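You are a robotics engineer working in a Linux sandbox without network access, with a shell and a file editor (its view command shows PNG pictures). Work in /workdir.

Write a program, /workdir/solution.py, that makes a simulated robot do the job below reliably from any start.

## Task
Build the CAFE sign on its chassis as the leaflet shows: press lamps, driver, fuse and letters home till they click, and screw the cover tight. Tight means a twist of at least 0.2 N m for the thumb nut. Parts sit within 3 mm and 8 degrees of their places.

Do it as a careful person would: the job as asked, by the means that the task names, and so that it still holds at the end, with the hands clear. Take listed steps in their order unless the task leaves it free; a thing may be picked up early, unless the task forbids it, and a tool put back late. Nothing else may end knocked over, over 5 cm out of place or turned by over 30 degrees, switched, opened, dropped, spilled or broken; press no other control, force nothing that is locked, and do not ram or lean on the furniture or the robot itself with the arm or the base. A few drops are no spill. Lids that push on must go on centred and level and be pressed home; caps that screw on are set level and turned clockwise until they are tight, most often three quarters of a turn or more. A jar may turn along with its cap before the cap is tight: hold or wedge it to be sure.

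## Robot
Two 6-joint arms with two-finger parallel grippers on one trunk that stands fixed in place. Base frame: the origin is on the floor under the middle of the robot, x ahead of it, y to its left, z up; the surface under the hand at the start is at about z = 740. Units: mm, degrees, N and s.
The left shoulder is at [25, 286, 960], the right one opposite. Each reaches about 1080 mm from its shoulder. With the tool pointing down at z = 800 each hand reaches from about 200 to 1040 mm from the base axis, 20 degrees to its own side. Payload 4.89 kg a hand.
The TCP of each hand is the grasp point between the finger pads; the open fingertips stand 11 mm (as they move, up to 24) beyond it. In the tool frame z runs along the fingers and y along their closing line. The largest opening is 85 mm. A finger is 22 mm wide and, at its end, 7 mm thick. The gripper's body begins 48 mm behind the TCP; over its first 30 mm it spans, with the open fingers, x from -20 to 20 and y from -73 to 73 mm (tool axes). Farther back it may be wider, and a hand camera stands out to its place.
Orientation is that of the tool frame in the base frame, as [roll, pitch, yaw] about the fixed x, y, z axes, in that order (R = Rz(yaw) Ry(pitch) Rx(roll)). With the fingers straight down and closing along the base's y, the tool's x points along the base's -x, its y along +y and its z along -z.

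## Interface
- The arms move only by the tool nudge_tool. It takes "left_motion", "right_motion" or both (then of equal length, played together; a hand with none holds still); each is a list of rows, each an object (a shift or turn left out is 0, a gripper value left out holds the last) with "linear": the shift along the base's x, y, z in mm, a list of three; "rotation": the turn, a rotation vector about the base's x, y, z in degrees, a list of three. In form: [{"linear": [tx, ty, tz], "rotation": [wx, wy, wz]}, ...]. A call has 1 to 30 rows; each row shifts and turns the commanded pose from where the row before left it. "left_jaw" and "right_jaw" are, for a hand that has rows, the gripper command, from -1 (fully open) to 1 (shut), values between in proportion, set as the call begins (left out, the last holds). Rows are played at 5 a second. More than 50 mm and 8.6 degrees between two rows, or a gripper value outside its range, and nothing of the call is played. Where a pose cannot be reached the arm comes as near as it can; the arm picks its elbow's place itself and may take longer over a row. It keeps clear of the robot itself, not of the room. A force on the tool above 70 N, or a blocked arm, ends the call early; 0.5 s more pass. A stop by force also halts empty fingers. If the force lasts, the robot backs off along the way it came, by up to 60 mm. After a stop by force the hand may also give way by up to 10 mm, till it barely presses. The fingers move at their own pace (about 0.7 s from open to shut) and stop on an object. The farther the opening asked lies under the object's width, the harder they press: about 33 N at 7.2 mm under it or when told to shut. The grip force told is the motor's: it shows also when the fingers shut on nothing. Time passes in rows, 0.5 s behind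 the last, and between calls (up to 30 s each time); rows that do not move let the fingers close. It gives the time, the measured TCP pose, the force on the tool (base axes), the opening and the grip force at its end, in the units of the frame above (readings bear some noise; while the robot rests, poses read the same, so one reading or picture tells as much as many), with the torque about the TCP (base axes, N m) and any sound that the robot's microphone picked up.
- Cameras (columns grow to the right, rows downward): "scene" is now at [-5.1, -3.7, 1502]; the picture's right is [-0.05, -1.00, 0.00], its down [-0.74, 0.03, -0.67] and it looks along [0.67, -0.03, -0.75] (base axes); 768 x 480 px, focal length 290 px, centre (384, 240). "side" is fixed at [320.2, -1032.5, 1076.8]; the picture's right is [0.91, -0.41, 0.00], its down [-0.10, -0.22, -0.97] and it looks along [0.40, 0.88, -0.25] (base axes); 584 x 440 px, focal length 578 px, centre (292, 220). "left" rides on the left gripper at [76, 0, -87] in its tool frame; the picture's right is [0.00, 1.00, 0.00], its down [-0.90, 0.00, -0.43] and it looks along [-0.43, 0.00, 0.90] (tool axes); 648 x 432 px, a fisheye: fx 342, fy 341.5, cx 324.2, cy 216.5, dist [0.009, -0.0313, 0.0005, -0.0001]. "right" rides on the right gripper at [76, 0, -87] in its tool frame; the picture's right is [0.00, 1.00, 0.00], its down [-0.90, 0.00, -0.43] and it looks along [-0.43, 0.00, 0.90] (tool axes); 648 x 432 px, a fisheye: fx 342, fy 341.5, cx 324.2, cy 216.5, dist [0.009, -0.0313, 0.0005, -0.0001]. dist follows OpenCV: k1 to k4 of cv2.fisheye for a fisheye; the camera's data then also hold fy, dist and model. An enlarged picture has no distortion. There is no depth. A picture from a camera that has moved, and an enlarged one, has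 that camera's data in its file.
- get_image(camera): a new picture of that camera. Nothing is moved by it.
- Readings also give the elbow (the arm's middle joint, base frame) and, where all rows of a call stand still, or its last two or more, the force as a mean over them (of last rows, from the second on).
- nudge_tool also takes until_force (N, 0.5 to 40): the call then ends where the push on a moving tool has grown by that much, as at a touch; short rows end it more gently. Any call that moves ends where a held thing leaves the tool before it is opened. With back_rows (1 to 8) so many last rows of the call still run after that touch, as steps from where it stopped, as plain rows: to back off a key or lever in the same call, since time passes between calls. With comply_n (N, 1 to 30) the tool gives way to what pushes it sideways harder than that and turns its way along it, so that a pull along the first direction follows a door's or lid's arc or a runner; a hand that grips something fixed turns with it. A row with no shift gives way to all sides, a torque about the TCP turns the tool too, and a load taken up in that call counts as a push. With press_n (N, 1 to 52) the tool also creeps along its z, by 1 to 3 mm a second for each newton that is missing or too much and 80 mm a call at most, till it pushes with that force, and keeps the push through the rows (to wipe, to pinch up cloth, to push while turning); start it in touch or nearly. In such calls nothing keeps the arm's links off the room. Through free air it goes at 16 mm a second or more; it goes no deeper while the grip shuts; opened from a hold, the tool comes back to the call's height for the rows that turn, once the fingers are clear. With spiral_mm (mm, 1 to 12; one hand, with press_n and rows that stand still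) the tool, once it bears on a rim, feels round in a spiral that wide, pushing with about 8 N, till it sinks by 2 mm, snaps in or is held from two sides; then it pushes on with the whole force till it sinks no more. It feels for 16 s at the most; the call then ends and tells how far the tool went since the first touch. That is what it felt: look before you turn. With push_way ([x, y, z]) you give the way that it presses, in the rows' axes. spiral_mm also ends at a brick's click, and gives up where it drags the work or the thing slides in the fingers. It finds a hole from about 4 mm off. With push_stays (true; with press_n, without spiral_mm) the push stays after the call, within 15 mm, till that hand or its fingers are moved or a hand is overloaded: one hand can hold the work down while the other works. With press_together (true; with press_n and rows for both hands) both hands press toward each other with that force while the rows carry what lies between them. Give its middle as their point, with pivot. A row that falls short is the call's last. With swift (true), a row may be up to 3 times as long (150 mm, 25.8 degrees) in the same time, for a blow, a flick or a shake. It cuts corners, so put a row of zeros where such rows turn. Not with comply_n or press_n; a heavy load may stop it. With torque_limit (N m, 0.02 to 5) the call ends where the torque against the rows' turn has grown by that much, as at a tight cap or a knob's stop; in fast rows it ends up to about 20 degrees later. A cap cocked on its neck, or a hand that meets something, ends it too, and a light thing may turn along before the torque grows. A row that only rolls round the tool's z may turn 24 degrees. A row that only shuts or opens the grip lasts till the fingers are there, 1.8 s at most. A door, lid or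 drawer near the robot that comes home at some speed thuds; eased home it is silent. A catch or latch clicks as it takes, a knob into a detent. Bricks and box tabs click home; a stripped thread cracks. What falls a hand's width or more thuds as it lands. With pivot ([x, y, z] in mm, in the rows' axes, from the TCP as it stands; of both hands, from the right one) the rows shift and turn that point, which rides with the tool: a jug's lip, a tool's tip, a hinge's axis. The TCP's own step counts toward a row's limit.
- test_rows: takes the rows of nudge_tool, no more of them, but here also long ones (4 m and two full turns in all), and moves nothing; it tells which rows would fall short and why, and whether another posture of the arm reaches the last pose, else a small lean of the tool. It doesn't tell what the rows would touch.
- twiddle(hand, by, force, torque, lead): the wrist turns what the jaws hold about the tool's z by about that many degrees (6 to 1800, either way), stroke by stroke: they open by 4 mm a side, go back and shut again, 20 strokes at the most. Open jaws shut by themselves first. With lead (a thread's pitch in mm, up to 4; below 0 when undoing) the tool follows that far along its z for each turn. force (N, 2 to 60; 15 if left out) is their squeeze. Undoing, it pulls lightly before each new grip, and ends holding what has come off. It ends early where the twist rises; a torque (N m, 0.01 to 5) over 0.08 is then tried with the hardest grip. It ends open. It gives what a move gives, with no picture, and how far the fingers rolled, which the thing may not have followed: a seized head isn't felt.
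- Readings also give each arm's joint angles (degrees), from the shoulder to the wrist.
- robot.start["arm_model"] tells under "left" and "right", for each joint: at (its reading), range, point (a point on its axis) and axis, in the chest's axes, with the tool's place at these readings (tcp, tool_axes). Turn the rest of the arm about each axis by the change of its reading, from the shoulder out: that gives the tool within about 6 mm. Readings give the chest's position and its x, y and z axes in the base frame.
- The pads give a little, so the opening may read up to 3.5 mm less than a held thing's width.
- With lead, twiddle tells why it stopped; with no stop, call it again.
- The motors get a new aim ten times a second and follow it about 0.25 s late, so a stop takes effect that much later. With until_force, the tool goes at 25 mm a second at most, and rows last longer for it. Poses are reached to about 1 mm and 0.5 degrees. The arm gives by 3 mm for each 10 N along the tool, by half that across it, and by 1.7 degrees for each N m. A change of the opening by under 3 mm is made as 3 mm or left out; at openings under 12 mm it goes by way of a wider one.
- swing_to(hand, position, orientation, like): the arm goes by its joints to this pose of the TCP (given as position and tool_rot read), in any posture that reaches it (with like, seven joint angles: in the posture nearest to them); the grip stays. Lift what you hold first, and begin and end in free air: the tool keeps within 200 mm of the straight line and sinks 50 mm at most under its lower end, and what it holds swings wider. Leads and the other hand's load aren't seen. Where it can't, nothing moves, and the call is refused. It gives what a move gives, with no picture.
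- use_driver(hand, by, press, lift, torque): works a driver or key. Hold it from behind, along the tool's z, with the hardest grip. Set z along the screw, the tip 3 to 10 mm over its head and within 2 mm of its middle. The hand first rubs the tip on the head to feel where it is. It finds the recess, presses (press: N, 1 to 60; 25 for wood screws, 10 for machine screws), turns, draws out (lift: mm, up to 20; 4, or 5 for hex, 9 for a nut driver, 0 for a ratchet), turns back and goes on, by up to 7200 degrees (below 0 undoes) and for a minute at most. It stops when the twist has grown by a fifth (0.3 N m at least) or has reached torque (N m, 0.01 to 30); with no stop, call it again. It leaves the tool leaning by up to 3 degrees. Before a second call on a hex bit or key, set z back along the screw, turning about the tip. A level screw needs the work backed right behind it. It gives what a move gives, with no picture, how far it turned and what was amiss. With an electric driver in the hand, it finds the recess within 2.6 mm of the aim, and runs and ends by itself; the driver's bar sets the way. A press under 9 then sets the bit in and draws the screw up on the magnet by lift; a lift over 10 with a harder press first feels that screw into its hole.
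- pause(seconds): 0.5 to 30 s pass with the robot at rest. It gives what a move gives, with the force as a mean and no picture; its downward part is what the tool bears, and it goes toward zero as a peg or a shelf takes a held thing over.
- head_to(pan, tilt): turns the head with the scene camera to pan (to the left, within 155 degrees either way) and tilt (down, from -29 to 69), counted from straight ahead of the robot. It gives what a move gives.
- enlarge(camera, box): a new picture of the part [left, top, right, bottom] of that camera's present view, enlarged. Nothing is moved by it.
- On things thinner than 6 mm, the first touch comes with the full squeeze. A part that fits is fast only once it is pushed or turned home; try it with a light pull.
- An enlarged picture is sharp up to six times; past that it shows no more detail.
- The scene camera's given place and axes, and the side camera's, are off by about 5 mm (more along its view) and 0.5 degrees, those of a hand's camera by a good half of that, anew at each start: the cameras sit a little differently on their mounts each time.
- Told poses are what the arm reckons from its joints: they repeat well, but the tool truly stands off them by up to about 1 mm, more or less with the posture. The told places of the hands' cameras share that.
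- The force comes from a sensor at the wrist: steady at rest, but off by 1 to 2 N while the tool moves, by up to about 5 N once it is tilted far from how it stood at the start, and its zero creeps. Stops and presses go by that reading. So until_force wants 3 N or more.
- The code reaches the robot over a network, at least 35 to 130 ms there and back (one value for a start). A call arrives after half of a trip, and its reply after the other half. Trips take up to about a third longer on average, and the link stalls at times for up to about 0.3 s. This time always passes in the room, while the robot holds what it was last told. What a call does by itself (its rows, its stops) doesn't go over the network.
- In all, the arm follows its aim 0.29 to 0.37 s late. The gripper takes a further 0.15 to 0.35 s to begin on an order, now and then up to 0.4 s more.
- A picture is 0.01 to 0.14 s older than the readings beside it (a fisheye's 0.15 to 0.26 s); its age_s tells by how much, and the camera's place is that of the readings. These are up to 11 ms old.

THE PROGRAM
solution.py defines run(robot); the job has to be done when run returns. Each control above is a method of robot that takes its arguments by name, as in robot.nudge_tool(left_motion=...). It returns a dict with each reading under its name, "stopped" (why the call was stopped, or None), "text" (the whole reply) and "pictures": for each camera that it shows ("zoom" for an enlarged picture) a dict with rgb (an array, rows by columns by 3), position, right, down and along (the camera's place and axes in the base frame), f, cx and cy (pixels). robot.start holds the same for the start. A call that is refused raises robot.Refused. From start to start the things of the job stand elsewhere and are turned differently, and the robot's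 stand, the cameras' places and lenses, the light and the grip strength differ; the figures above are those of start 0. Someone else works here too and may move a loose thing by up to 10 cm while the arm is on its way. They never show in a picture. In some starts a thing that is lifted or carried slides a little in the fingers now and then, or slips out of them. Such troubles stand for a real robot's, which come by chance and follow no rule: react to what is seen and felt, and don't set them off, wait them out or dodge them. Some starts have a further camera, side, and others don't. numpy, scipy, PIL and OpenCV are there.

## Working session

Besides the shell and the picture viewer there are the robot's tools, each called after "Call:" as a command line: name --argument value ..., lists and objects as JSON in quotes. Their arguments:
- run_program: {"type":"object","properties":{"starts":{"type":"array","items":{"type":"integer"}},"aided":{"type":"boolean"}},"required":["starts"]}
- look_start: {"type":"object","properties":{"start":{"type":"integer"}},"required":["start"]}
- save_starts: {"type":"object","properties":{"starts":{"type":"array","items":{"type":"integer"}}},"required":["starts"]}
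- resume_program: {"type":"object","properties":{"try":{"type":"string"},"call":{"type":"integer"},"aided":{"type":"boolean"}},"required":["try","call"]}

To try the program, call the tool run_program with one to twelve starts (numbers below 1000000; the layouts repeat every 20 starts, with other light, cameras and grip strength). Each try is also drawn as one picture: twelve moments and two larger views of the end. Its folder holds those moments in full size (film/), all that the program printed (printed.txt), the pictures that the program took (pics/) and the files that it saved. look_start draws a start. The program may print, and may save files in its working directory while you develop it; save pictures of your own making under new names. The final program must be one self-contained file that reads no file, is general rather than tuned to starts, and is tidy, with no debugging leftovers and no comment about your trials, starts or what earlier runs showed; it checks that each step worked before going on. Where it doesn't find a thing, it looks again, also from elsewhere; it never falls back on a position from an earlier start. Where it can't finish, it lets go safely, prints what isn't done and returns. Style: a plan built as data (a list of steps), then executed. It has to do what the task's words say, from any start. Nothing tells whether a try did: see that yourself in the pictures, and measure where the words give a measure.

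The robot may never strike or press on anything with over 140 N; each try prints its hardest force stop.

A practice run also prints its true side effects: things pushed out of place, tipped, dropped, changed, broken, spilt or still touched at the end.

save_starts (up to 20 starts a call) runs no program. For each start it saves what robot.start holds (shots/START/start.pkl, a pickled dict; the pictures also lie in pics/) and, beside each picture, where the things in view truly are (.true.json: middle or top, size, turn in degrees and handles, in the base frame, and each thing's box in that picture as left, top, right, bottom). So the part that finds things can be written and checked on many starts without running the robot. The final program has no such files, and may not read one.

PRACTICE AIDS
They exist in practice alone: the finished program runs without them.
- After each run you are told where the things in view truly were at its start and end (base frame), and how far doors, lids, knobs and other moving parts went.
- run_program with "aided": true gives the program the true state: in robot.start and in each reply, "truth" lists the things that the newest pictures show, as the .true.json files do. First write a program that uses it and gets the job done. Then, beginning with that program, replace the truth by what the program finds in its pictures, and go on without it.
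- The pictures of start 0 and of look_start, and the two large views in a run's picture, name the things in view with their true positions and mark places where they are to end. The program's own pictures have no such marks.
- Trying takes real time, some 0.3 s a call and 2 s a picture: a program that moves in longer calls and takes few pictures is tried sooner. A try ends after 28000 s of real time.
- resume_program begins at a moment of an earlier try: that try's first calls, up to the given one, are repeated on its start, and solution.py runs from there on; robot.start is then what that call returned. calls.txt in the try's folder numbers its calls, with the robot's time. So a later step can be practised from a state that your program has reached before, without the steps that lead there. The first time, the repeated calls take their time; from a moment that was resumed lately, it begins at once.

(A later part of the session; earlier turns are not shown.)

Call:
run_program --starts '[704,705,710,711,713,714,715,701,708,716,706,709]'

```text
start 704: the program ran to its end; ended at 887 s after 374 calls; force stops 0; side effects: none; picture: runs/023_start704/film.png
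truly, at the start (base frame, mm): sign chassis middle [777.0, 89.0, 772.0], turned -81.0 degrees; driver cover middle [605.0, 487.0, 754.0], turned 83.0 degrees; letter collar middle [691.0, 446.0, 754.0], turned 13.0 degrees; letter collar middle [631.0, 227.0, 754.0], turned 75.0 degrees; letter collar middle [895.0, 463.0, 754.0], turned -73.0 degrees; letter collar middle [808.0, 378.0, 754.0], turned 14.0 degrees; lamp module middle [677.0, 560.0, 748.0], turned 112.0 degrees; letter face middle [847.0, -211.0, 750.0], turned -23.0 degrees; lamp module middle [574.0, 85.0, 748.0], turned 96.0 degrees; letter face middle [728.0, -177.0, 750.0], turned -26.0 degrees; lamp module middle [538.0, 394.0, 748.0], turned -112.0 degrees; letter face middle [824.0, -336.0, 750.0], turned 174.0 degrees; lamp module middle [618.0, 28.0, 748.0], turned -86.0 degrees; letter face middle [607.0, -267.0, 750.0], turned -46.0 degrees; lamp driver middle [660.0, 298.0, 749.0], turned -24.0 degrees; fuse cartridge middle [637.0, -18.0, 751.0], turned 140.0 degrees
truly, at the end (base frame, mm): sign chassis middle [776.0, 90.0, 772.0], turned -81.0 degrees; driver cover middle [735.0, 84.0, 776.0], turned -81.0 degrees; letter collar middle [788.0, 202.0, 776.0], turned -80.0 degrees; letter collar middle [824.0, -11.0, 776.0], turned 9.0 degrees; letter collar middle [800.0, 131.0, 776.0], turned -170.0 degrees; letter collar middle [812.0, 59.0, 776.0], turned -80.0 degrees; lamp module middle [824.0, -11.0, 775.0], turned -80.0 degrees; letter face middle [788.0, 202.0, 794.0], turned -80.0 degrees; lamp module middle [813.0, 60.0, 775.0], turned 100.0 degrees; letter face middle [800.0, 131.0, 794.0], turned -80.0 degrees; lamp module middle [789.0, 202.0, 775.0], turned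 100.0 degrees; letter face middle [812.0, 60.0, 794.0], turned -80.0 degrees; lamp module middle [801.0, 131.0, 775.0], turned -80.0 degrees; letter face middle [824.0, -11.0, 794.0], turned -81.0 degrees; lamp driver middle [733.0, 99.0, 772.0], turned -81.0 degrees; fuse cartridge middle [740.0, 55.0, 773.0], turned -151.0 degrees
left []
886.9 1736

start 705: the program ran to its end; ended at 1267 s after 545 calls; force stops 0; side effects: none; picture: runs/023_start705/film.png
truly, at the start (base frame, mm): sign chassis middle [745.0, 0.0, 772.0], turned -90.0 degrees; driver cover middle [952.0, 320.0, 754.0], turned -94.0 degrees; letter collar middle [651.0, 324.0, 754.0], turned -103.0 degrees; letter collar middle [748.0, 404.0, 754.0], turned -21.0 degrees; letter collar middle [680.0, 213.0, 754.0], turned -55.0 degrees; letter collar middle [563.0, 200.0, 754.0], turned 174.0 degrees; lamp module middle [643.0, -150.0, 748.0], turned 49.0 degrees; letter face middle [871.0, -131.0, 750.0], turned -36.0 degrees; lamp module middle [867.0, -60.0, 748.0], turned 103.0 degrees; letter face middle [614.0, 93.0, 750.0], turned 91.0 degrees; lamp module middle [597.0, -71.0, 748.0], turned -150.0 degrees; letter face middle [710.0, -298.0, 750.0], turned 8.0 degrees; lamp module middle [635.0, -11.0, 748.0], turned -120.0 degrees; letter face middle [1002.0, -307.0, 750.0], turned -145.0 degrees; lamp driver middle [783.0, -305.0, 749.0], turned -87.0 degrees; fuse cartridge middle [540.0, -145.0, 751.0], turned -92.0 degrees
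truly, at the end (base frame, mm): sign chassis middle [743.0, 1.0, 772.0], turned -90.0 degrees; driver cover middle [702.0, 2.0, 776.0], turned 90.0 degrees; letter collar middle [775.0, 37.0, 776.0], turned -180.0 degrees; letter collar middle [775.0, -35.0, 776.0], turned -90.0 degrees; letter collar middle [775.0, -107.0, 776.0], turned 0.0 degrees; letter collar middle [775.0, 109.0, 776.0], turned 90.0 degrees; lamp module middle [775.0, -107.0, 775.0], turned 90.0 degrees; letter face middle [774.0, 109.0, 794.0], turned -90.0 degrees; lamp module middle [775.0, 37.0, 775.0], turned 90.0 degrees; letter face middle [774.0, 37.0, 794.0], turned -90.0 degrees; lamp module middle [775.0, 109.0, 775.0], turned 91.0 degrees; letter face middle [774.0, -35.0, 794.0], turned -90.0 degrees; lamp module middle [775.0, -35.0, 775.0], turned -90.0 degrees; letter face middle [774.0, -107.0, 794.0], turned -90.0 degrees; lamp driver middle [702.0, 17.0, 772.0], turned -90.0 degrees; fuse cartridge middle [702.0, -28.0, 773.0], turned -152.0 degrees
trouble: the part slipped out of the fingers
trouble: the cover does not go home
trouble: the part slipped out of the fingers
trouble: the part slipped out of the fingers
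left []
1267.3 2471

start 710: the program ran to its end; ended at 945 s after 390 calls; force stops 0; side effects: none; picture: runs/023_start710/film.png
truly, at the start (base frame, mm): sign chassis middle [745.0, 100.0, 772.0], turned -90.0 degrees; driver cover middle [699.0, 565.0, 754.0], turned 154.0 degrees; letter collar middle [871.0, 412.0, 754.0], turned -74.0 degrees; letter collar middle [767.0, 354.0, 754.0], turned -16.0 degrees; letter collar middle [593.0, 357.0, 754.0], turned -34.0 degrees; letter collar middle [891.0, 262.0, 754.0], turned -53.0 degrees; lamp module middle [819.0, 531.0, 748.0], turned -60.0 degrees; letter face middle [588.0, 27.0, 750.0], turned 81.0 degrees; lamp module middle [693.0, 299.0, 748.0], turned -85.0 degrees; letter face middle [935.0, -207.0, 750.0], turned 4.0 degrees; lamp module middle [795.0, 464.0, 748.0], turned -75.0 degrees; letter face middle [743.0, -244.0, 750.0], turned -165.0 degrees; lamp module middle [591.0, -76.0, 748.0], turned -82.0 degrees; letter face middle [919.0, 83.0, 750.0], turned 80.0 degrees; lamp driver middle [602.0, -263.0, 749.0], turned -14.0 degrees; fuse cartridge middle [620.0, -38.0, 751.0], turned -179.0 degrees
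truly, at the end (base frame, mm): sign chassis middle [744.0, 100.0, 772.0], turned -90.0 degrees; driver cover middle [703.0, 101.0, 776.0], turned 90.0 degrees; letter collar middle [775.0, 208.0, 776.0], turned 180.0 degrees; letter collar middle [775.0, 137.0, 776.0], turned -90.0 degrees; letter collar middle [775.0, -7.0, 776.0], turned -90.0 degrees; letter collar middle [775.0, 64.0, 776.0], turned 180.0 degrees; lamp module middle [775.0, 136.0, 775.0], turned -90.0 degrees; letter face middle [775.0, 208.0, 794.0], turned -90.0 degrees; lamp module middle [775.0, 64.0, 775.0], turned -89.0 degrees; letter face middle [775.0, 136.0, 794.0], turned -90.0 degrees; lamp module middle [775.0, -8.0, 775.0], turned -90.0 degrees; letter face middle [774.0, 64.0, 794.0], turned -90.0 degrees; lamp module middle [775.0, 208.0, 775.0], turned -89.0 degrees; letter face middle [774.0, -8.0, 794.0], turned -90.0 degrees; lamp driver middle [703.0, 116.0, 772.0], turned -90.0 degrees; fuse cartridge middle [702.0, 71.0, 773.0], turned -149.0 degrees
trouble: the part slipped out of the fingers
left []
944.7 1900

start 711: the program ran to its end; ended at 909 s after 377 calls; force stops 0; side effects: none; picture: runs/023_start711/film.png
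truly, at the start (base frame, mm): sign chassis middle [747.0, 23.0, 772.0], turned -91.0 degrees; driver cover middle [564.0, 104.0, 754.0], turned -123.0 degrees; letter collar middle [652.0, 444.0, 754.0], turned 123.0 degrees; letter collar middle [871.0, 216.0, 754.0], turned 103.0 degrees; letter collar middle [750.0, 263.0, 754.0], turned 39.0 degrees; letter collar middle [855.0, 312.0, 754.0], turned 151.0 degrees; lamp module middle [551.0, -129.0, 748.0], turned 118.0 degrees; letter face middle [842.0, -318.0, 750.0], turned 113.0 degrees; lamp module middle [670.0, 232.0, 748.0], turned -19.0 degrees; letter face middle [645.0, -190.0, 750.0], turned -69.0 degrees; lamp module middle [743.0, -219.0, 748.0], turned -134.0 degrees; letter face middle [689.0, -341.0, 750.0], turned 98.0 degrees; lamp module middle [524.0, -13.0, 748.0], turned -162.0 degrees; letter face middle [875.0, -71.0, 750.0], turned -85.0 degrees; lamp driver middle [615.0, -88.0, 749.0], turned 94.0 degrees; fuse cartridge middle [620.0, -303.0, 751.0], turned -45.0 degrees
truly, at the end (base frame, mm): sign chassis middle [745.0, 23.0, 772.0], turned -91.0 degrees; driver cover middle [705.0, 22.0, 776.0], turned -91.0 degrees; letter collar middle [778.0, 130.0, 776.0], turned -1.0 degrees; letter collar middle [776.0, -14.0, 776.0], turned -1.0 degrees; letter collar middle [775.0, -86.0, 776.0], turned -91.0 degrees; letter collar middle [777.0, 58.0, 776.0], turned 89.0 degrees; lamp module middle [778.0, 130.0, 775.0], turned 89.0 degrees; letter face middle [778.0, 130.0, 794.0], turned -91.0 degrees; lamp module middle [776.0, -14.0, 775.0], turned -91.0 degrees; letter face middle [777.0, 58.0, 794.0], turned -91.0 degrees; lamp module middle [775.0, -86.0, 775.0], turned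 -91.0 degrees; letter face middle [776.0, -14.0, 794.0], turned -91.0 degrees; lamp module middle [777.0, 58.0, 775.0], turned -91.0 degrees; letter face middle [775.0, -86.0, 794.0], turned -91.0 degrees; lamp driver middle [705.0, 39.0, 772.0], turned -91.0 degrees; fuse cartridge middle [704.0, -6.0, 773.0], turned 44.0 degrees
left []
909.4 1780

start 713: the program ran to its end; ended at 970 s after 401 calls; force stops 0; side effects: none; picture: runs/023_start713/film.png
truly, at the start (base frame, mm): sign chassis middle [706.0, 79.0, 772.0], turned -72.0 degrees; driver cover middle [587.0, 506.0, 754.0], turned 92.0 degrees; letter collar middle [898.0, 521.0, 754.0], turned 53.0 degrees; letter collar middle [945.0, 371.0, 754.0], turned -95.0 degrees; letter collar middle [743.0, 482.0, 754.0], turned 123.0 degrees; letter collar middle [825.0, 334.0, 754.0], turned -157.0 degrees; lamp module middle [688.0, 285.0, 748.0], turned -163.0 degrees; letter face middle [868.0, -233.0, 750.0], turned 46.0 degrees; lamp module middle [660.0, 358.0, 748.0], turned -147.0 degrees; letter face middle [751.0, -209.0, 750.0], turned 127.0 degrees; lamp module middle [546.0, -158.0, 748.0], turned -106.0 degrees; letter face middle [640.0, -168.0, 750.0], turned -57.0 degrees; lamp module middle [606.0, 300.0, 748.0], turned -86.0 degrees; letter face middle [712.0, -317.0, 750.0], turned -25.0 degrees; lamp driver middle [590.0, -349.0, 749.0], turned 159.0 degrees; fuse cartridge middle [829.0, -361.0, 751.0], turned 177.0 degrees
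truly, at the end (base frame, mm): sign chassis middle [705.0, 80.0, 772.0], turned -72.0 degrees; driver cover middle [665.0, 68.0, 776.0], turned -72.0 degrees; letter collar middle [745.0, 55.0, 776.0], turned -72.0 degrees; letter collar middle [767.0, -14.0, 776.0], turned -162.0 degrees; letter collar middle [701.0, 192.0, 776.0], turned 18.0 degrees; letter collar middle [723.0, 124.0, 776.0], turned 108.0 degrees; lamp module middle [701.0, 192.0, 775.0], turned 108.0 degrees; letter face middle [701.0, 192.0, 794.0], turned -72.0 degrees; lamp module middle [724.0, 124.0, 775.0], turned 108.0 degrees; letter face middle [723.0, 124.0, 794.0], turned -72.0 degrees; lamp module middle [745.0, 55.0, 775.0], turned -72.0 degrees; letter face middle [745.0, 55.0, 794.0], turned -72.0 degrees; lamp module middle [767.0, -14.0, 775.0], turned -71.0 degrees; letter face middle [767.0, -14.0, 794.0], turned -72.0 degrees; lamp driver middle [661.0, 83.0, 772.0], turned -72.0 degrees; fuse cartridge middle [674.0, 40.0, 773.0], turned -76.0 degrees
trouble: the fingers missed the lamp
trouble: the part slipped out of the fingers
left []
970.4 1942

start 714: the program ran to its end; ended at 964 s after 404 calls; force stops 0; side effects: none; picture: runs/023_start714/film.png
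truly, at the start (base frame, mm): sign chassis middle [795.0, 50.0, 772.0], turned -90.0 degrees; driver cover middle [679.0, 484.0, 754.0], turned -162.0 degrees; letter collar middle [875.0, 391.0, 754.0], turned -130.0 degrees; letter collar middle [634.0, 23.0, 754.0], turned -96.0 degrees; letter collar middle [876.0, 270.0, 754.0], turned 94.0 degrees; letter collar middle [784.0, 303.0, 754.0], turned -52.0 degrees; lamp module middle [957.0, 61.0, 748.0], turned 131.0 degrees; letter face middle [939.0, -64.0, 750.0], turned 165.0 degrees; lamp module middle [609.0, 177.0, 748.0], turned 157.0 degrees; letter face middle [688.0, -224.0, 750.0], turned 4.0 degrees; lamp module middle [635.0, -48.0, 748.0], turned 24.0 degrees; letter face middle [712.0, -390.0, 750.0], turned -46.0 degrees; lamp module middle [738.0, -289.0, 748.0], turned 118.0 degrees; letter face middle [961.0, -178.0, 750.0], turned 145.0 degrees; lamp driver middle [828.0, -171.0, 749.0], turned -93.0 degrees; fuse cartridge middle [925.0, -277.0, 751.0], turned 38.0 degrees
truly, at the end (base frame, mm): sign chassis middle [794.0, 50.0, 772.0], turned -90.0 degrees; driver cover middle [753.0, 50.0, 776.0], turned 90.0 degrees; letter collar middle [825.0, -58.0, 776.0], turned 90.0 degrees; letter collar middle [825.0, 87.0, 776.0], turned -180.0 degrees; letter collar middle [825.0, 158.0, 776.0], turned 1.0 degrees; letter collar middle [825.0, 15.0, 776.0], turned -180.0 degrees; lamp module middle [825.0, -57.0, 775.0], turned -90.0 degrees; letter face middle [824.0, 159.0, 794.0], turned -89.0 degrees; lamp module middle [825.0, 159.0, 775.0], turned 90.0 degrees; letter face middle [825.0, 87.0, 794.0], turned -90.0 degrees; lamp module middle [825.0, 87.0, 775.0], turned -90.0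 degrees; letter face middle [825.0, 15.0, 794.0], turned -90.0 degrees; lamp module middle [825.0, 15.0, 775.0], turned -90.0 degrees; letter face middle [825.0, -57.0, 794.0], turned -90.0 degrees; lamp driver middle [753.0, 66.0, 772.0], turned -90.0 degrees; fuse cartridge middle [753.0, 21.0, 773.0], turned 128.0 degrees
left []
963.6 1891

start 715: the program ran to its end; ended at 928 s after 406 calls; force stops 0; side effects: none; picture: runs/023_start715/film.png
truly, at the start (base frame, mm): sign chassis middle [800.0, -51.0, 772.0], turned -84.0 degrees; driver cover middle [656.0, 167.0, 754.0], turned 93.0 degrees; letter collar middle [642.0, 384.0, 754.0], turned 133.0 degrees; letter collar middle [631.0, 6.0, 754.0], turned -147.0 degrees; letter collar middle [764.0, 222.0, 754.0], turned -144.0 degrees; letter collar middle [773.0, 378.0, 754.0], turned -153.0 degrees; lamp module middle [564.0, 227.0, 748.0], turned 82.0 degrees; letter face middle [631.0, -334.0, 750.0], turned 90.0 degrees; lamp module middle [554.0, -168.0, 748.0], turned 30.0 degrees; letter face middle [740.0, -350.0, 750.0], turned 153.0 degrees; lamp module middle [549.0, 86.0, 748.0], turned -90.0 degrees; letter face middle [855.0, -315.0, 750.0], turned -120.0 degrees; lamp module middle [655.0, -155.0, 748.0], turned -180.0 degrees; letter face middle [548.0, -328.0, 750.0], turned -154.0 degrees; lamp driver middle [543.0, 34.0, 749.0], turned -160.0 degrees; fuse cartridge middle [908.0, -414.0, 751.0], turned 156.0 degrees
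truly, at the end (base frame, mm): sign chassis middle [799.0, -51.0, 772.0], turned -84.0 degrees; driver cover middle [757.0, -55.0, 776.0], turned 96.0 degrees; letter collar middle [834.0, -83.0, 776.0], turned -174.0 degrees; letter collar middle [826.0, -12.0, 776.0], turned -174.0 degrees; letter collar middle [841.0, -155.0, 776.0], turned -84.0 degrees; letter collar middle [818.0, 60.0, 776.0], turned 96.0 degrees; lamp module middle [834.0, -83.0, 775.0], turned 96.0 degrees; letter face middle [818.0, 60.0, 794.0], turned -84.0 degrees; lamp module middle [826.0, -12.0, 775.0], turned 96.0 degrees; letter face middle [826.0, -12.0, 794.0], turned -84.0 degrees; lamp module middle [818.0, 60.0, 775.0], turned -83.0 degrees; letter face middle [833.0, -83.0, 794.0], turned -84.0 degrees; lamp module middle [841.0, -155.0, 775.0], turned -84.0 degrees; letter face middle [841.0, -155.0, 794.0], turned -84.0 degrees; lamp driver middle [756.0, -39.0, 772.0], turned -84.0 degrees; fuse cartridge middle [761.0, -84.0, 773.0], turned -108.0 degrees
trouble: the fingers met something on their way to the letter A
left []
928.1 1912

start 701: the program ran to its end; ended at 1202 s after 510 calls; force stops 0; side effects: none; picture: runs/023_start701/film.png
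truly, at the start (base frame, mm): sign chassis middle [824.0, -50.0, 772.0], turned 116.0 degrees; driver cover middle [675.0, 303.0, 754.0], turned 110.0 degrees; letter collar middle [771.0, 258.0, 754.0], turned -74.0 degrees; letter collar middle [921.0, 170.0, 754.0], turned -157.0 degrees; letter collar middle [767.0, 424.0, 754.0], turned -107.0 degrees; letter collar middle [904.0, 284.0, 754.0], turned -142.0 degrees; lamp module middle [766.0, 181.0, 748.0], turned 72.0 degrees; letter face middle [890.0, -415.0, 750.0], turned -114.0 degrees; lamp module middle [584.0, 47.0, 748.0], turned -75.0 degrees; letter face middle [663.0, -462.0, 750.0], turned 128.0 degrees; lamp module middle [650.0, -87.0, 748.0], turned 88.0 degrees; letter face middle [611.0, -195.0, 750.0], turned -42.0 degrees; lamp module middle [590.0, -125.0, 748.0], turned 6.0 degrees; letter face middle [778.0, -296.0, 750.0], turned 21.0 degrees; lamp driver middle [676.0, -356.0, 749.0], turned -107.0 degrees; fuse cartridge middle [597.0, -364.0, 751.0], turned 25.0 degrees
truly, at the end (base frame, mm): sign chassis middle [824.0, -49.0, 772.0], turned 117.0 degrees; driver cover middle [861.0, -30.0, 776.0], turned -63.0 degrees; letter collar middle [844.0, -159.0, 776.0], turned -154.0 degrees; letter collar middle [748.0, 34.0, 776.0], turned 117.0 degrees; letter collar middle [812.0, -95.0, 776.0], turned 117.0 degrees; letter collar middle [780.0, -31.0, 776.0], turned 116.0 degrees; lamp module middle [780.0, -30.0, 775.0], turned -63.0 degrees; letter face middle [844.0, -159.0, 794.0], turned 116.0 degrees; lamp module middle [812.0, -95.0, 775.0], turned 117.0 degrees; letter face middle [812.0, -95.0, 794.0], turned 117.0 degrees; lamp module middle [844.0, -159.0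, 775.0], turned -63.0 degrees; letter face middle [780.0, -30.0, 794.0], turned 117.0 degrees; lamp module middle [748.0, 34.0, 775.0], turned -63.0 degrees; letter face middle [748.0, 34.0, 794.0], turned 117.0 degrees; lamp driver middle [868.0, -45.0, 772.0], turned 117.0 degrees; fuse cartridge middle [848.0, -5.0, 773.0], turned -39.0 degrees
trouble: the fingers missed the lamp
trouble: the part slipped out of the fingers
left []
1201.9 2165

start 708: the program ran to its end; ended at 871 s after 369 calls; force stops 0; side effects: none; picture: runs/023_start708/film.png
truly, at the start (base frame, mm): sign chassis middle [748.0, -66.0, 772.0], turned -91.0 degrees; driver cover middle [593.0, 224.0, 754.0], turned -128.0 degrees; letter collar middle [856.0, 210.0, 754.0], turned 46.0 degrees; letter collar middle [862.0, 11.0, 754.0], turned -89.0 degrees; letter collar middle [751.0, 256.0, 754.0], turned 49.0 degrees; letter collar middle [746.0, 170.0, 754.0], turned -2.0 degrees; lamp module middle [883.0, -141.0, 748.0], turned 27.0 degrees; letter face middle [592.0, -437.0, 750.0], turned 81.0 degrees; lamp module middle [662.0, -304.0, 748.0], turned 127.0 degrees; letter face middle [610.0, -187.0, 750.0], turned 40.0 degrees; lamp module middle [583.0, 4.0, 748.0], turned -3.0 degrees; letter face middle [813.0, -539.0, 750.0], turned 40.0 degrees; lamp module middle [566.0, -71.0, 748.0], turned -96.0 degrees; letter face middle [679.0, -426.0, 750.0], turned -97.0 degrees; lamp driver middle [785.0, -314.0, 749.0], turned -169.0 degrees; fuse cartridge middle [539.0, -534.0, 751.0], turned 109.0 degrees
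truly, at the end (base frame, mm): sign chassis middle [746.0, -65.0, 772.0], turned -91.0 degrees; driver cover middle [705.0, -65.0, 776.0], turned -91.0 degrees; letter collar middle [779.0, 42.0, 776.0], turned -1.0 degrees; letter collar middle [775.0, -174.0, 776.0], turned -1.0 degrees; letter collar middle [778.0, -30.0, 776.0], turned -1.0 degrees; letter collar middle [777.0, -102.0, 776.0], turned -91.0 degrees; lamp module middle [779.0, 42.0, 775.0], turned 89.0 degrees; letter face middle [779.0, 42.0, 794.0], turned -91.0 degrees; lamp module middle [777.0, -102.0, 775.0], turned -91.0 degrees; letter face middle [778.0, -30.0, 794.0], turned -91.0 degrees; lamp module middle [778.0, -30.0, 775.0], turned -91.0 degrees; letter face middle [776.0, -102.0, 794.0], turned -91.0 degrees; lamp module middle [775.0, -174.0, 775.0], turned -91.0 degrees; letter face middle [775.0, -174.0, 794.0], turned -92.0 degrees; lamp driver middle [705.0, -49.0, 772.0], turned -91.0 degrees; fuse cartridge middle [704.0, -94.0, 773.0], turned -133.0 degrees
left []
871.3 1880

start 716: the program ran to its end; ended at 869 s after 361 calls; force stops 0; side effects: none; picture: runs/023_start716/film.png
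truly, at the start (base frame, mm): sign chassis middle [741.0, -1.0, 772.0], turned -91.0 degrees; driver cover middle [600.0, 380.0, 754.0], turned 90.0 degrees; letter collar middle [685.0, 241.0, 754.0], turned -177.0 degrees; letter collar middle [604.0, 133.0, 754.0], turned -96.0 degrees; letter collar middle [862.0, 269.0, 754.0], turned -73.0 degrees; letter collar middle [792.0, 387.0, 754.0], turned 45.0 degrees; lamp module middle [614.0, -114.0, 748.0], turned 178.0 degrees; letter face middle [717.0, -449.0, 750.0], turned 169.0 degrees; lamp module middle [523.0, 222.0, 748.0], turned 46.0 degrees; letter face middle [870.0, -129.0, 750.0], turned -130.0 degrees; lamp module middle [627.0, -159.0, 748.0], turned 22.0 degrees; letter face middle [652.0, -316.0, 750.0], turned 18.0 degrees; lamp module middle [855.0, 131.0, 748.0], turned 91.0 degrees; letter face middle [788.0, -232.0, 750.0], turned 29.0 degrees; lamp driver middle [548.0, -169.0, 749.0], turned 58.0 degrees; fuse cartridge middle [607.0, 40.0, 751.0], turned -62.0 degrees
truly, at the end (base frame, mm): sign chassis middle [740.0, 0.0, 772.0], turned -91.0 degrees; driver cover middle [700.0, 1.0, 776.0], turned -91.0 degrees; letter collar middle [774.0, 107.0, 776.0], turned 89.0 degrees; letter collar middle [772.0, 36.0, 776.0], turned 179.0 degrees; letter collar middle [771.0, -36.0, 776.0], turned 179.0 degrees; letter collar middle [769.0, -108.0, 776.0], turned -91.0 degrees; lamp module middle [771.0, -37.0, 775.0], turned -91.0 degrees; letter face middle [774.0, 107.0, 794.0], turned -91.0 degrees; lamp module middle [774.0, 107.0, 775.0], turned -91.0 degrees; letter face middle [772.0, 35.0, 794.0], turned -91.0 degrees; lamp module middle [769.0, -109.0, 775.0], turned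 89.0 degrees; letter face middle [771.0, -37.0, 794.0], turned -91.0 degrees; lamp module middle [773.0, 35.0, 775.0], turned 88.0 degrees; letter face middle [769.0, -109.0, 794.0], turned -91.0 degrees; lamp driver middle [700.0, 17.0, 772.0], turned -91.0 degrees; fuse cartridge middle [699.0, -28.0, 773.0], turned -123.0 degrees
left []
869.3 1789

start 706: the program ran to its end; ended at 1463 s after 631 calls; force stops 0; side effects: none; picture: runs/023_start706/film.png
truly, at the start (base frame, mm): sign chassis middle [880.0, 15.0, 772.0], turned -82.0 degrees; driver cover middle [622.0, 363.0, 754.0], turned 87.0 degrees; letter collar middle [934.0, 514.0, 754.0], turned -78.0 degrees; letter collar middle [763.0, 431.0, 754.0], turned 71.0 degrees; letter collar middle [654.0, 95.0, 754.0], turned 89.0 degrees; letter collar middle [659.0, 190.0, 754.0], turned -108.0 degrees; lamp module middle [712.0, 300.0, 748.0], turned 30.0 degrees; letter face middle [892.0, -328.0, 750.0], turned -38.0 degrees; lamp module middle [748.0, -38.0, 748.0], turned 77.0 degrees; letter face middle [712.0, -161.0, 750.0], turned 85.0 degrees; lamp module middle [738.0, 118.0, 748.0], turned -169.0 degrees; letter face middle [741.0, -323.0, 750.0], turned 90.0 degrees; lamp module middle [687.0, -25.0, 748.0], turned -46.0 degrees; letter face middle [987.0, -241.0, 750.0], turned 85.0 degrees; lamp driver middle [702.0, -240.0, 749.0], turned 129.0 degrees; fuse cartridge middle [972.0, -376.0, 751.0], turned 41.0 degrees
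truly, at the end (base frame, mm): sign chassis middle [841.0, -6.0, 772.0], turned -84.0 degrees; driver cover middle [799.0, -11.0, 776.0], turned -84.0 degrees; letter collar middle [860.0, 104.0, 776.0], turned -174.0 degrees; letter collar middle [883.0, -110.0, 776.0], turned 96.0 degrees; letter collar middle [876.0, -39.0, 776.0], turned -174.0 degrees; letter collar middle [868.0, 33.0, 776.0], turned -174.0 degrees; lamp module middle [868.0, 33.0, 775.0], turned -83.0 degrees; letter face middle [860.0, 104.0, 794.0], turned -84.0 degrees; lamp module middle [883.0, -110.0, 775.0], turned 96.0 degrees; letter face middle [868.0, 33.0, 794.0], turned -84.0 degrees; lamp module middle [876.0, -39.0, 775.0], turned -84.0 degrees; letter face middle [875.0, -39.0, 794.0], turned -84.0 degrees; lamp module middle [860.0, 104.0, 775.0], turned -83.0 degrees; letter face middle [883.0, -110.0, 794.0], turned -84.0 degrees; lamp driver middle [798.0, 5.0, 772.0], turned -84.0 degrees; fuse cartridge middle [803.0, -40.0, 773.0], turned 18.0 degrees
trouble: the lamp is gone from its place
trouble: the lamp is gone from its place
trouble: the fingers missed the driver
trouble: the part slipped out of the fingers
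trouble: the part slipped out of the fingers
left []
1462.6 2612

start 709: the program ran to its end; ended at 1126 s after 482 calls; force stops 0; side effects: none; picture: runs/023_start709/film.png
truly, at the start (base frame, mm): sign chassis middle [881.0, 128.0, 772.0], turned 77.0 degrees; driver cover middle [743.0, 484.0, 754.0], turned -18.0 degrees; letter collar middle [894.0, 368.0, 754.0], turned 161.0 degrees; letter collar middle [687.0, 172.0, 754.0], turned 66.0 degrees; letter collar middle [1012.0, 442.0, 754.0], turned -104.0 degrees; letter collar middle [596.0, 296.0, 754.0], turned 160.0 degrees; lamp module middle [589.0, 195.0, 748.0], turned 101.0 degrees; letter face middle [872.0, -156.0, 750.0], turned -7.0 degrees; lamp module middle [766.0, 363.0, 748.0], turned 111.0 degrees; letter face middle [718.0, -14.0, 750.0], turned 11.0 degrees; lamp module middle [681.0, 56.0, 748.0], turned -96.0 degrees; letter face middle [613.0, -78.0, 750.0], turned 113.0 degrees; lamp module middle [735.0, 247.0, 748.0], turned -167.0 degrees; letter face middle [713.0, -140.0, 750.0], turned 154.0 degrees; lamp driver middle [735.0, 79.0, 749.0], turned 123.0 degrees; fuse cartridge middle [777.0, -177.0, 751.0], turned -38.0 degrees
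truly, at the end (base frame, mm): sign chassis middle [863.0, 134.0, 772.0], turned 80.0 degrees; driver cover middle [904.0, 128.0, 776.0], turned -100.0 degrees; letter collar middle [839.0, 175.0, 776.0], turned -100.0 degrees; letter collar middle [814.0, 33.0, 776.0], turned 80.0 degrees; letter collar middle [852.0, 246.0, 776.0], turned -10.0 degrees; letter collar middle [827.0, 104.0, 776.0], turned 80.0 degrees; lamp module middle [839.0, 175.0, 775.0], turned -100.0 degrees; letter face middle [814.0, 33.0, 794.0], turned 80.0 degrees; lamp module middle [852.0, 246.0, 775.0], turned -100.0 degrees; letter face middle [826.0, 104.0, 794.0], turned 80.0 degrees; lamp module middle [814.0, 33.0, 775.0], turned -100.0 degrees; letter face middle [839.0, 175.0, 794.0], turned 80.0 degrees; lamp module middle [827.0, 104.0, 775.0], turned 80.0 degrees; letter face middle [851.0, 246.0, 794.0], turned 80.0 degrees; lamp driver middle [901.0, 111.0, 772.0], turned 80.0 degrees; fuse cartridge middle [909.0, 156.0, 773.0], turned 103.0 degrees
trouble: the lamp does not go home
trouble: the lamp does not go home
left []
1126.2 2120
```

```bash
cd /workdir && ls && wc -l src/*.py && cat build.sh && cat devsrc/full.py devsrc/log.py
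```

```text
__pycache__
an.py
build.sh
core.py
dd.py
dev.py
devsrc
dv.py
ed.py
he0.pkl
lay.py
lg.sh
lock
mont.py
parts.pkl
pic.py
pics
rl.sh
runs
seg.sh
shots
solution.py
src
src_bak5
src_bak6
src_bak7
start0
t1.py
t10.py
t11.py
t12.py
t13.py
t14.py
t15.py
t16.py
t17.py
t18.py
t19.py
t2.py
t20.py
t21.py
t22.py
t23.py
t24.py
t25.py
t26.py
t27.py
t28.py
t29.py
t3.py
t30.py
t31.py
t32.py
t33.py
t34.py
t35.py
t36.py
t37.py
t38.py
t39.py
t4.py
t5.py
t6.py
t7.py
t8.py
t9.py
touches.py
tri.py
v
  146 src/10_geometry.py
  184 src/20_models.py
  181 src/30_vision.py
  226 src/35_search.py
  118 src/37_fallen.py
  209 src/40_arms.py
  273 src/50_planning.py
  418 src/60_job.py
   18 src/90_plan.py
 1773 total
cd /workdir; cat src/*.py devsrc/log.py > core.py
[ -n "$1" ] && cat core.py devsrc/$1.py > solution.py
rm -rf lock/*
true
DEEP=False
def run(robot):
    job=Job(Proxy(robot))
    try:
        left=job.build(PLAN); print('left',[s.name for s in left])
    except Exception: note(traceback.format_exc()); print(traceback.format_exc()[-500:])
    print(Dev.clock,round(time.time()-Dev.t0))
# ---- dev only
import json,pickle,time,os,sys,traceback
np.set_printoptions(suppress=True,linewidth=200)
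class Dev: variant=0; calls=0; zooms=0; clock=0; t0=time.time(); last=None; truth=None; f=None
def six(T): return [float(x) for x in np.round(np.r_[T[:3,3],Rotation.from_matrix(T[:3,:3]).as_euler('xyz',degrees=True)[::-1]],2)]
def note(*a):
    s=f'[{Dev.calls} {Dev.clock:.0f}s {time.time()-Dev.t0:.0f}r] '+' '.join(str(round(float(x),2)) if isinstance(x,(float,np.floating)) else str(x) for x in a)
    open('log.txt','a').write(s+'\n')
class Proxy:
    def __init__(s,r): s.r=r; s.start=r.start; s.Refused=r.Refused
    def __getattr__(s,n):
        def f(**k):
            Dev.calls+=1; rep=getattr(s.r,n)(**k); Dev.clock=rep.get('clock',Dev.clock); Dev.zooms+=n=='enlarge'
            if 'truth' in rep: Dev.truth=rep['truth']
            return rep
        return f
SKIP=('left_','right_','chest','head ','pictures','text','clock','stopped','truth','left joints','right joints','stops so')
def log_call(arm,rows,options,l):
    h=arm.side; d=np.round(np.sum([r.get('linear',[0,0,0]) for r in rows],0),1).tolist()
    note('      .',h[0],len(rows),d,{k[-5:]:round(v,2) if isinstance(v,float) else v for k,v in options.items()},'->',l[h+'_position'],l[h+'_tool_rot'],'F',l[h+'_ft_force'],'T',l[h+'_ft_torque'],'w',l[h+'_gripper_width'],(l['stopped'] or '')[:70],{k:v for k,v in l.items() if not k.startswith(SKIP)} or '')
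def log_survey(job,sign):
    b=job.bench; note('survey',six(sign.pose),sign.score,'wall',b.room.wall,[six(p) for _,p in b.room.leaflet],[(t.kind.name,*np.round(six(t.pose)[:4:1]).astype(int)[[0,1,3]].tolist(),round(t.score,2)) for t in b.loose])
def log_fit(tag,arm,view,solids,guess,pose,q,screens):
    note('    fit',tag,'#',Dev.zooms-1,six(inverse(guess)@pose),'q',q,six(pose) if tag=='sign' else '')
    pickle.dump(dict(tag=tag,n=Dev.zooms-1,call=Dev.calls,mount=arm.camera.mount,told=view.told,tool=arm.pose,w=arm.opening,guess=guess,pose=pose,q=q,load=arm.load and (arm.load.kind.name,arm.load.pose),side=arm.side),open('fits.pkl','ab'))
def dev_seated(job,arm,seat):
    if not DEEP or not arm.load: return
    sign=job.sight_sign(arm,arm.look()); k=arm.load.kind
    job.sight_load(arm,ASIDE)
    note('  SEATED',k.name,six(inverse(sign@seat)@arm.pose@arm.load.pose))
def dev_released(job,arm,step,seat):
    if DEEP:
        sign=job.sight_sign(arm,arm.look()); k=step.kind; v=arm.look(apply(sign@seat,[0,0,k.height/2]),k.radius+10)
        p,q=refine(v,k.solids,sign@seat,[2,2,1,2 if k.period else .001,1,1],(3,1.5,.8,.6),arm.fingers,1.0); log_fit('free '+k.name,arm,v,k.solids,sign@seat,p,q,[])
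    note('DONE',step.name); dev_save(job,step.name)
class _P(pickle.Pickler):
    def persistent_id(s,o):
        if isinstance(o,Kind) and o in (*PARTS,CHASSIS,HOLDER): return 'k'+o.name
        if isinstance(o,Proxy): return 'robot'
        if isinstance(o,View): return 'none'
        if isinstance(o,dict) and 'scene' in o or isinstance(o,dict) and 'zoom' in o: return 'none'
        if isinstance(o,np.ndarray) and o.ndim==3 and o.dtype!=np.float64: return 'none'
def dev_save(job,name):
    if not Dev.save: return
    try:
        import gzip,types
        if Job.__module__ not in sys.modules or not hasattr(sys.modules[Job.__module__],'Job'):
            m=types.ModuleType('devmod'); m.__dict__.update({k:v for k,v in globals().items() if not k.startswith('__')}); sys.modules['devmod']=m
            for v in list(globals().values()):
                if isinstance(v,type) and v.__module__==Proxy.__module__ and v is not Proxy: v.__module__='devmod'
        job.bench.room.survey.known={}
        with gzip.open(f'state_{Dev.calls}.gz','wb',compresslevel=1) as g: _P(g).dump(job)
    except Exception as e: note('save failed',repr(e))
def dev_load(path,robot):
    import gzip
    class U(pickle.Unpickler):
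        def persistent_load(s,p): return robot if p=='robot' else None if p=='none' else next(k for k in (*PARTS,CHASSIS,HOLDER) if k.name==p[1:])
        def find_class(s,m,n): return globals()[n] if n in globals() and not m.startswith(('numpy','scipy')) else super().find_class(m,n)
    return U(gzip.open(path)).load()
Dev.save=True
def dev_slot():
    k=0
    while True:
        try: os.mkdir(f'/workdir/lock/{k}'); return k
        except FileExistsError: k+=1

def dev_torque(arm):
    if not DEEP: return
    arm.shut(); t0=arm.twist; y0=yaw_of(arm.pose); out=[]
    for i in range(8):
        arm.play([{'rotation':[0,0,-1.5]},STILL]); out.append((round(wrap(yaw_of(arm.pose)-y0),1),round(arm.twist-t0,2)))
        if abs(arm.twist-t0)>0.3: break
    note('  TORQUE',out)
def log_hunt(job,kind,point,radius,maps,thing):
    note('  hunt',kind.name,np.round(point),radius,'->',thing.middle.round(1),'up',thing.pose[2,:3].round(2),'score',thing.score)
    pickle.dump(dict(kind=kind.name,point=point,radius=radius,n=Dev.zooms-3,cams=[m.views[0].pose for m in maps],tools=[m.screens[0][1] for m in maps],pose=thing.pose,score=thing.score,call=Dev.calls,sign=job.bench.sign.pose,truth=Dev.truth),open('hunts.pkl','ab'))
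```

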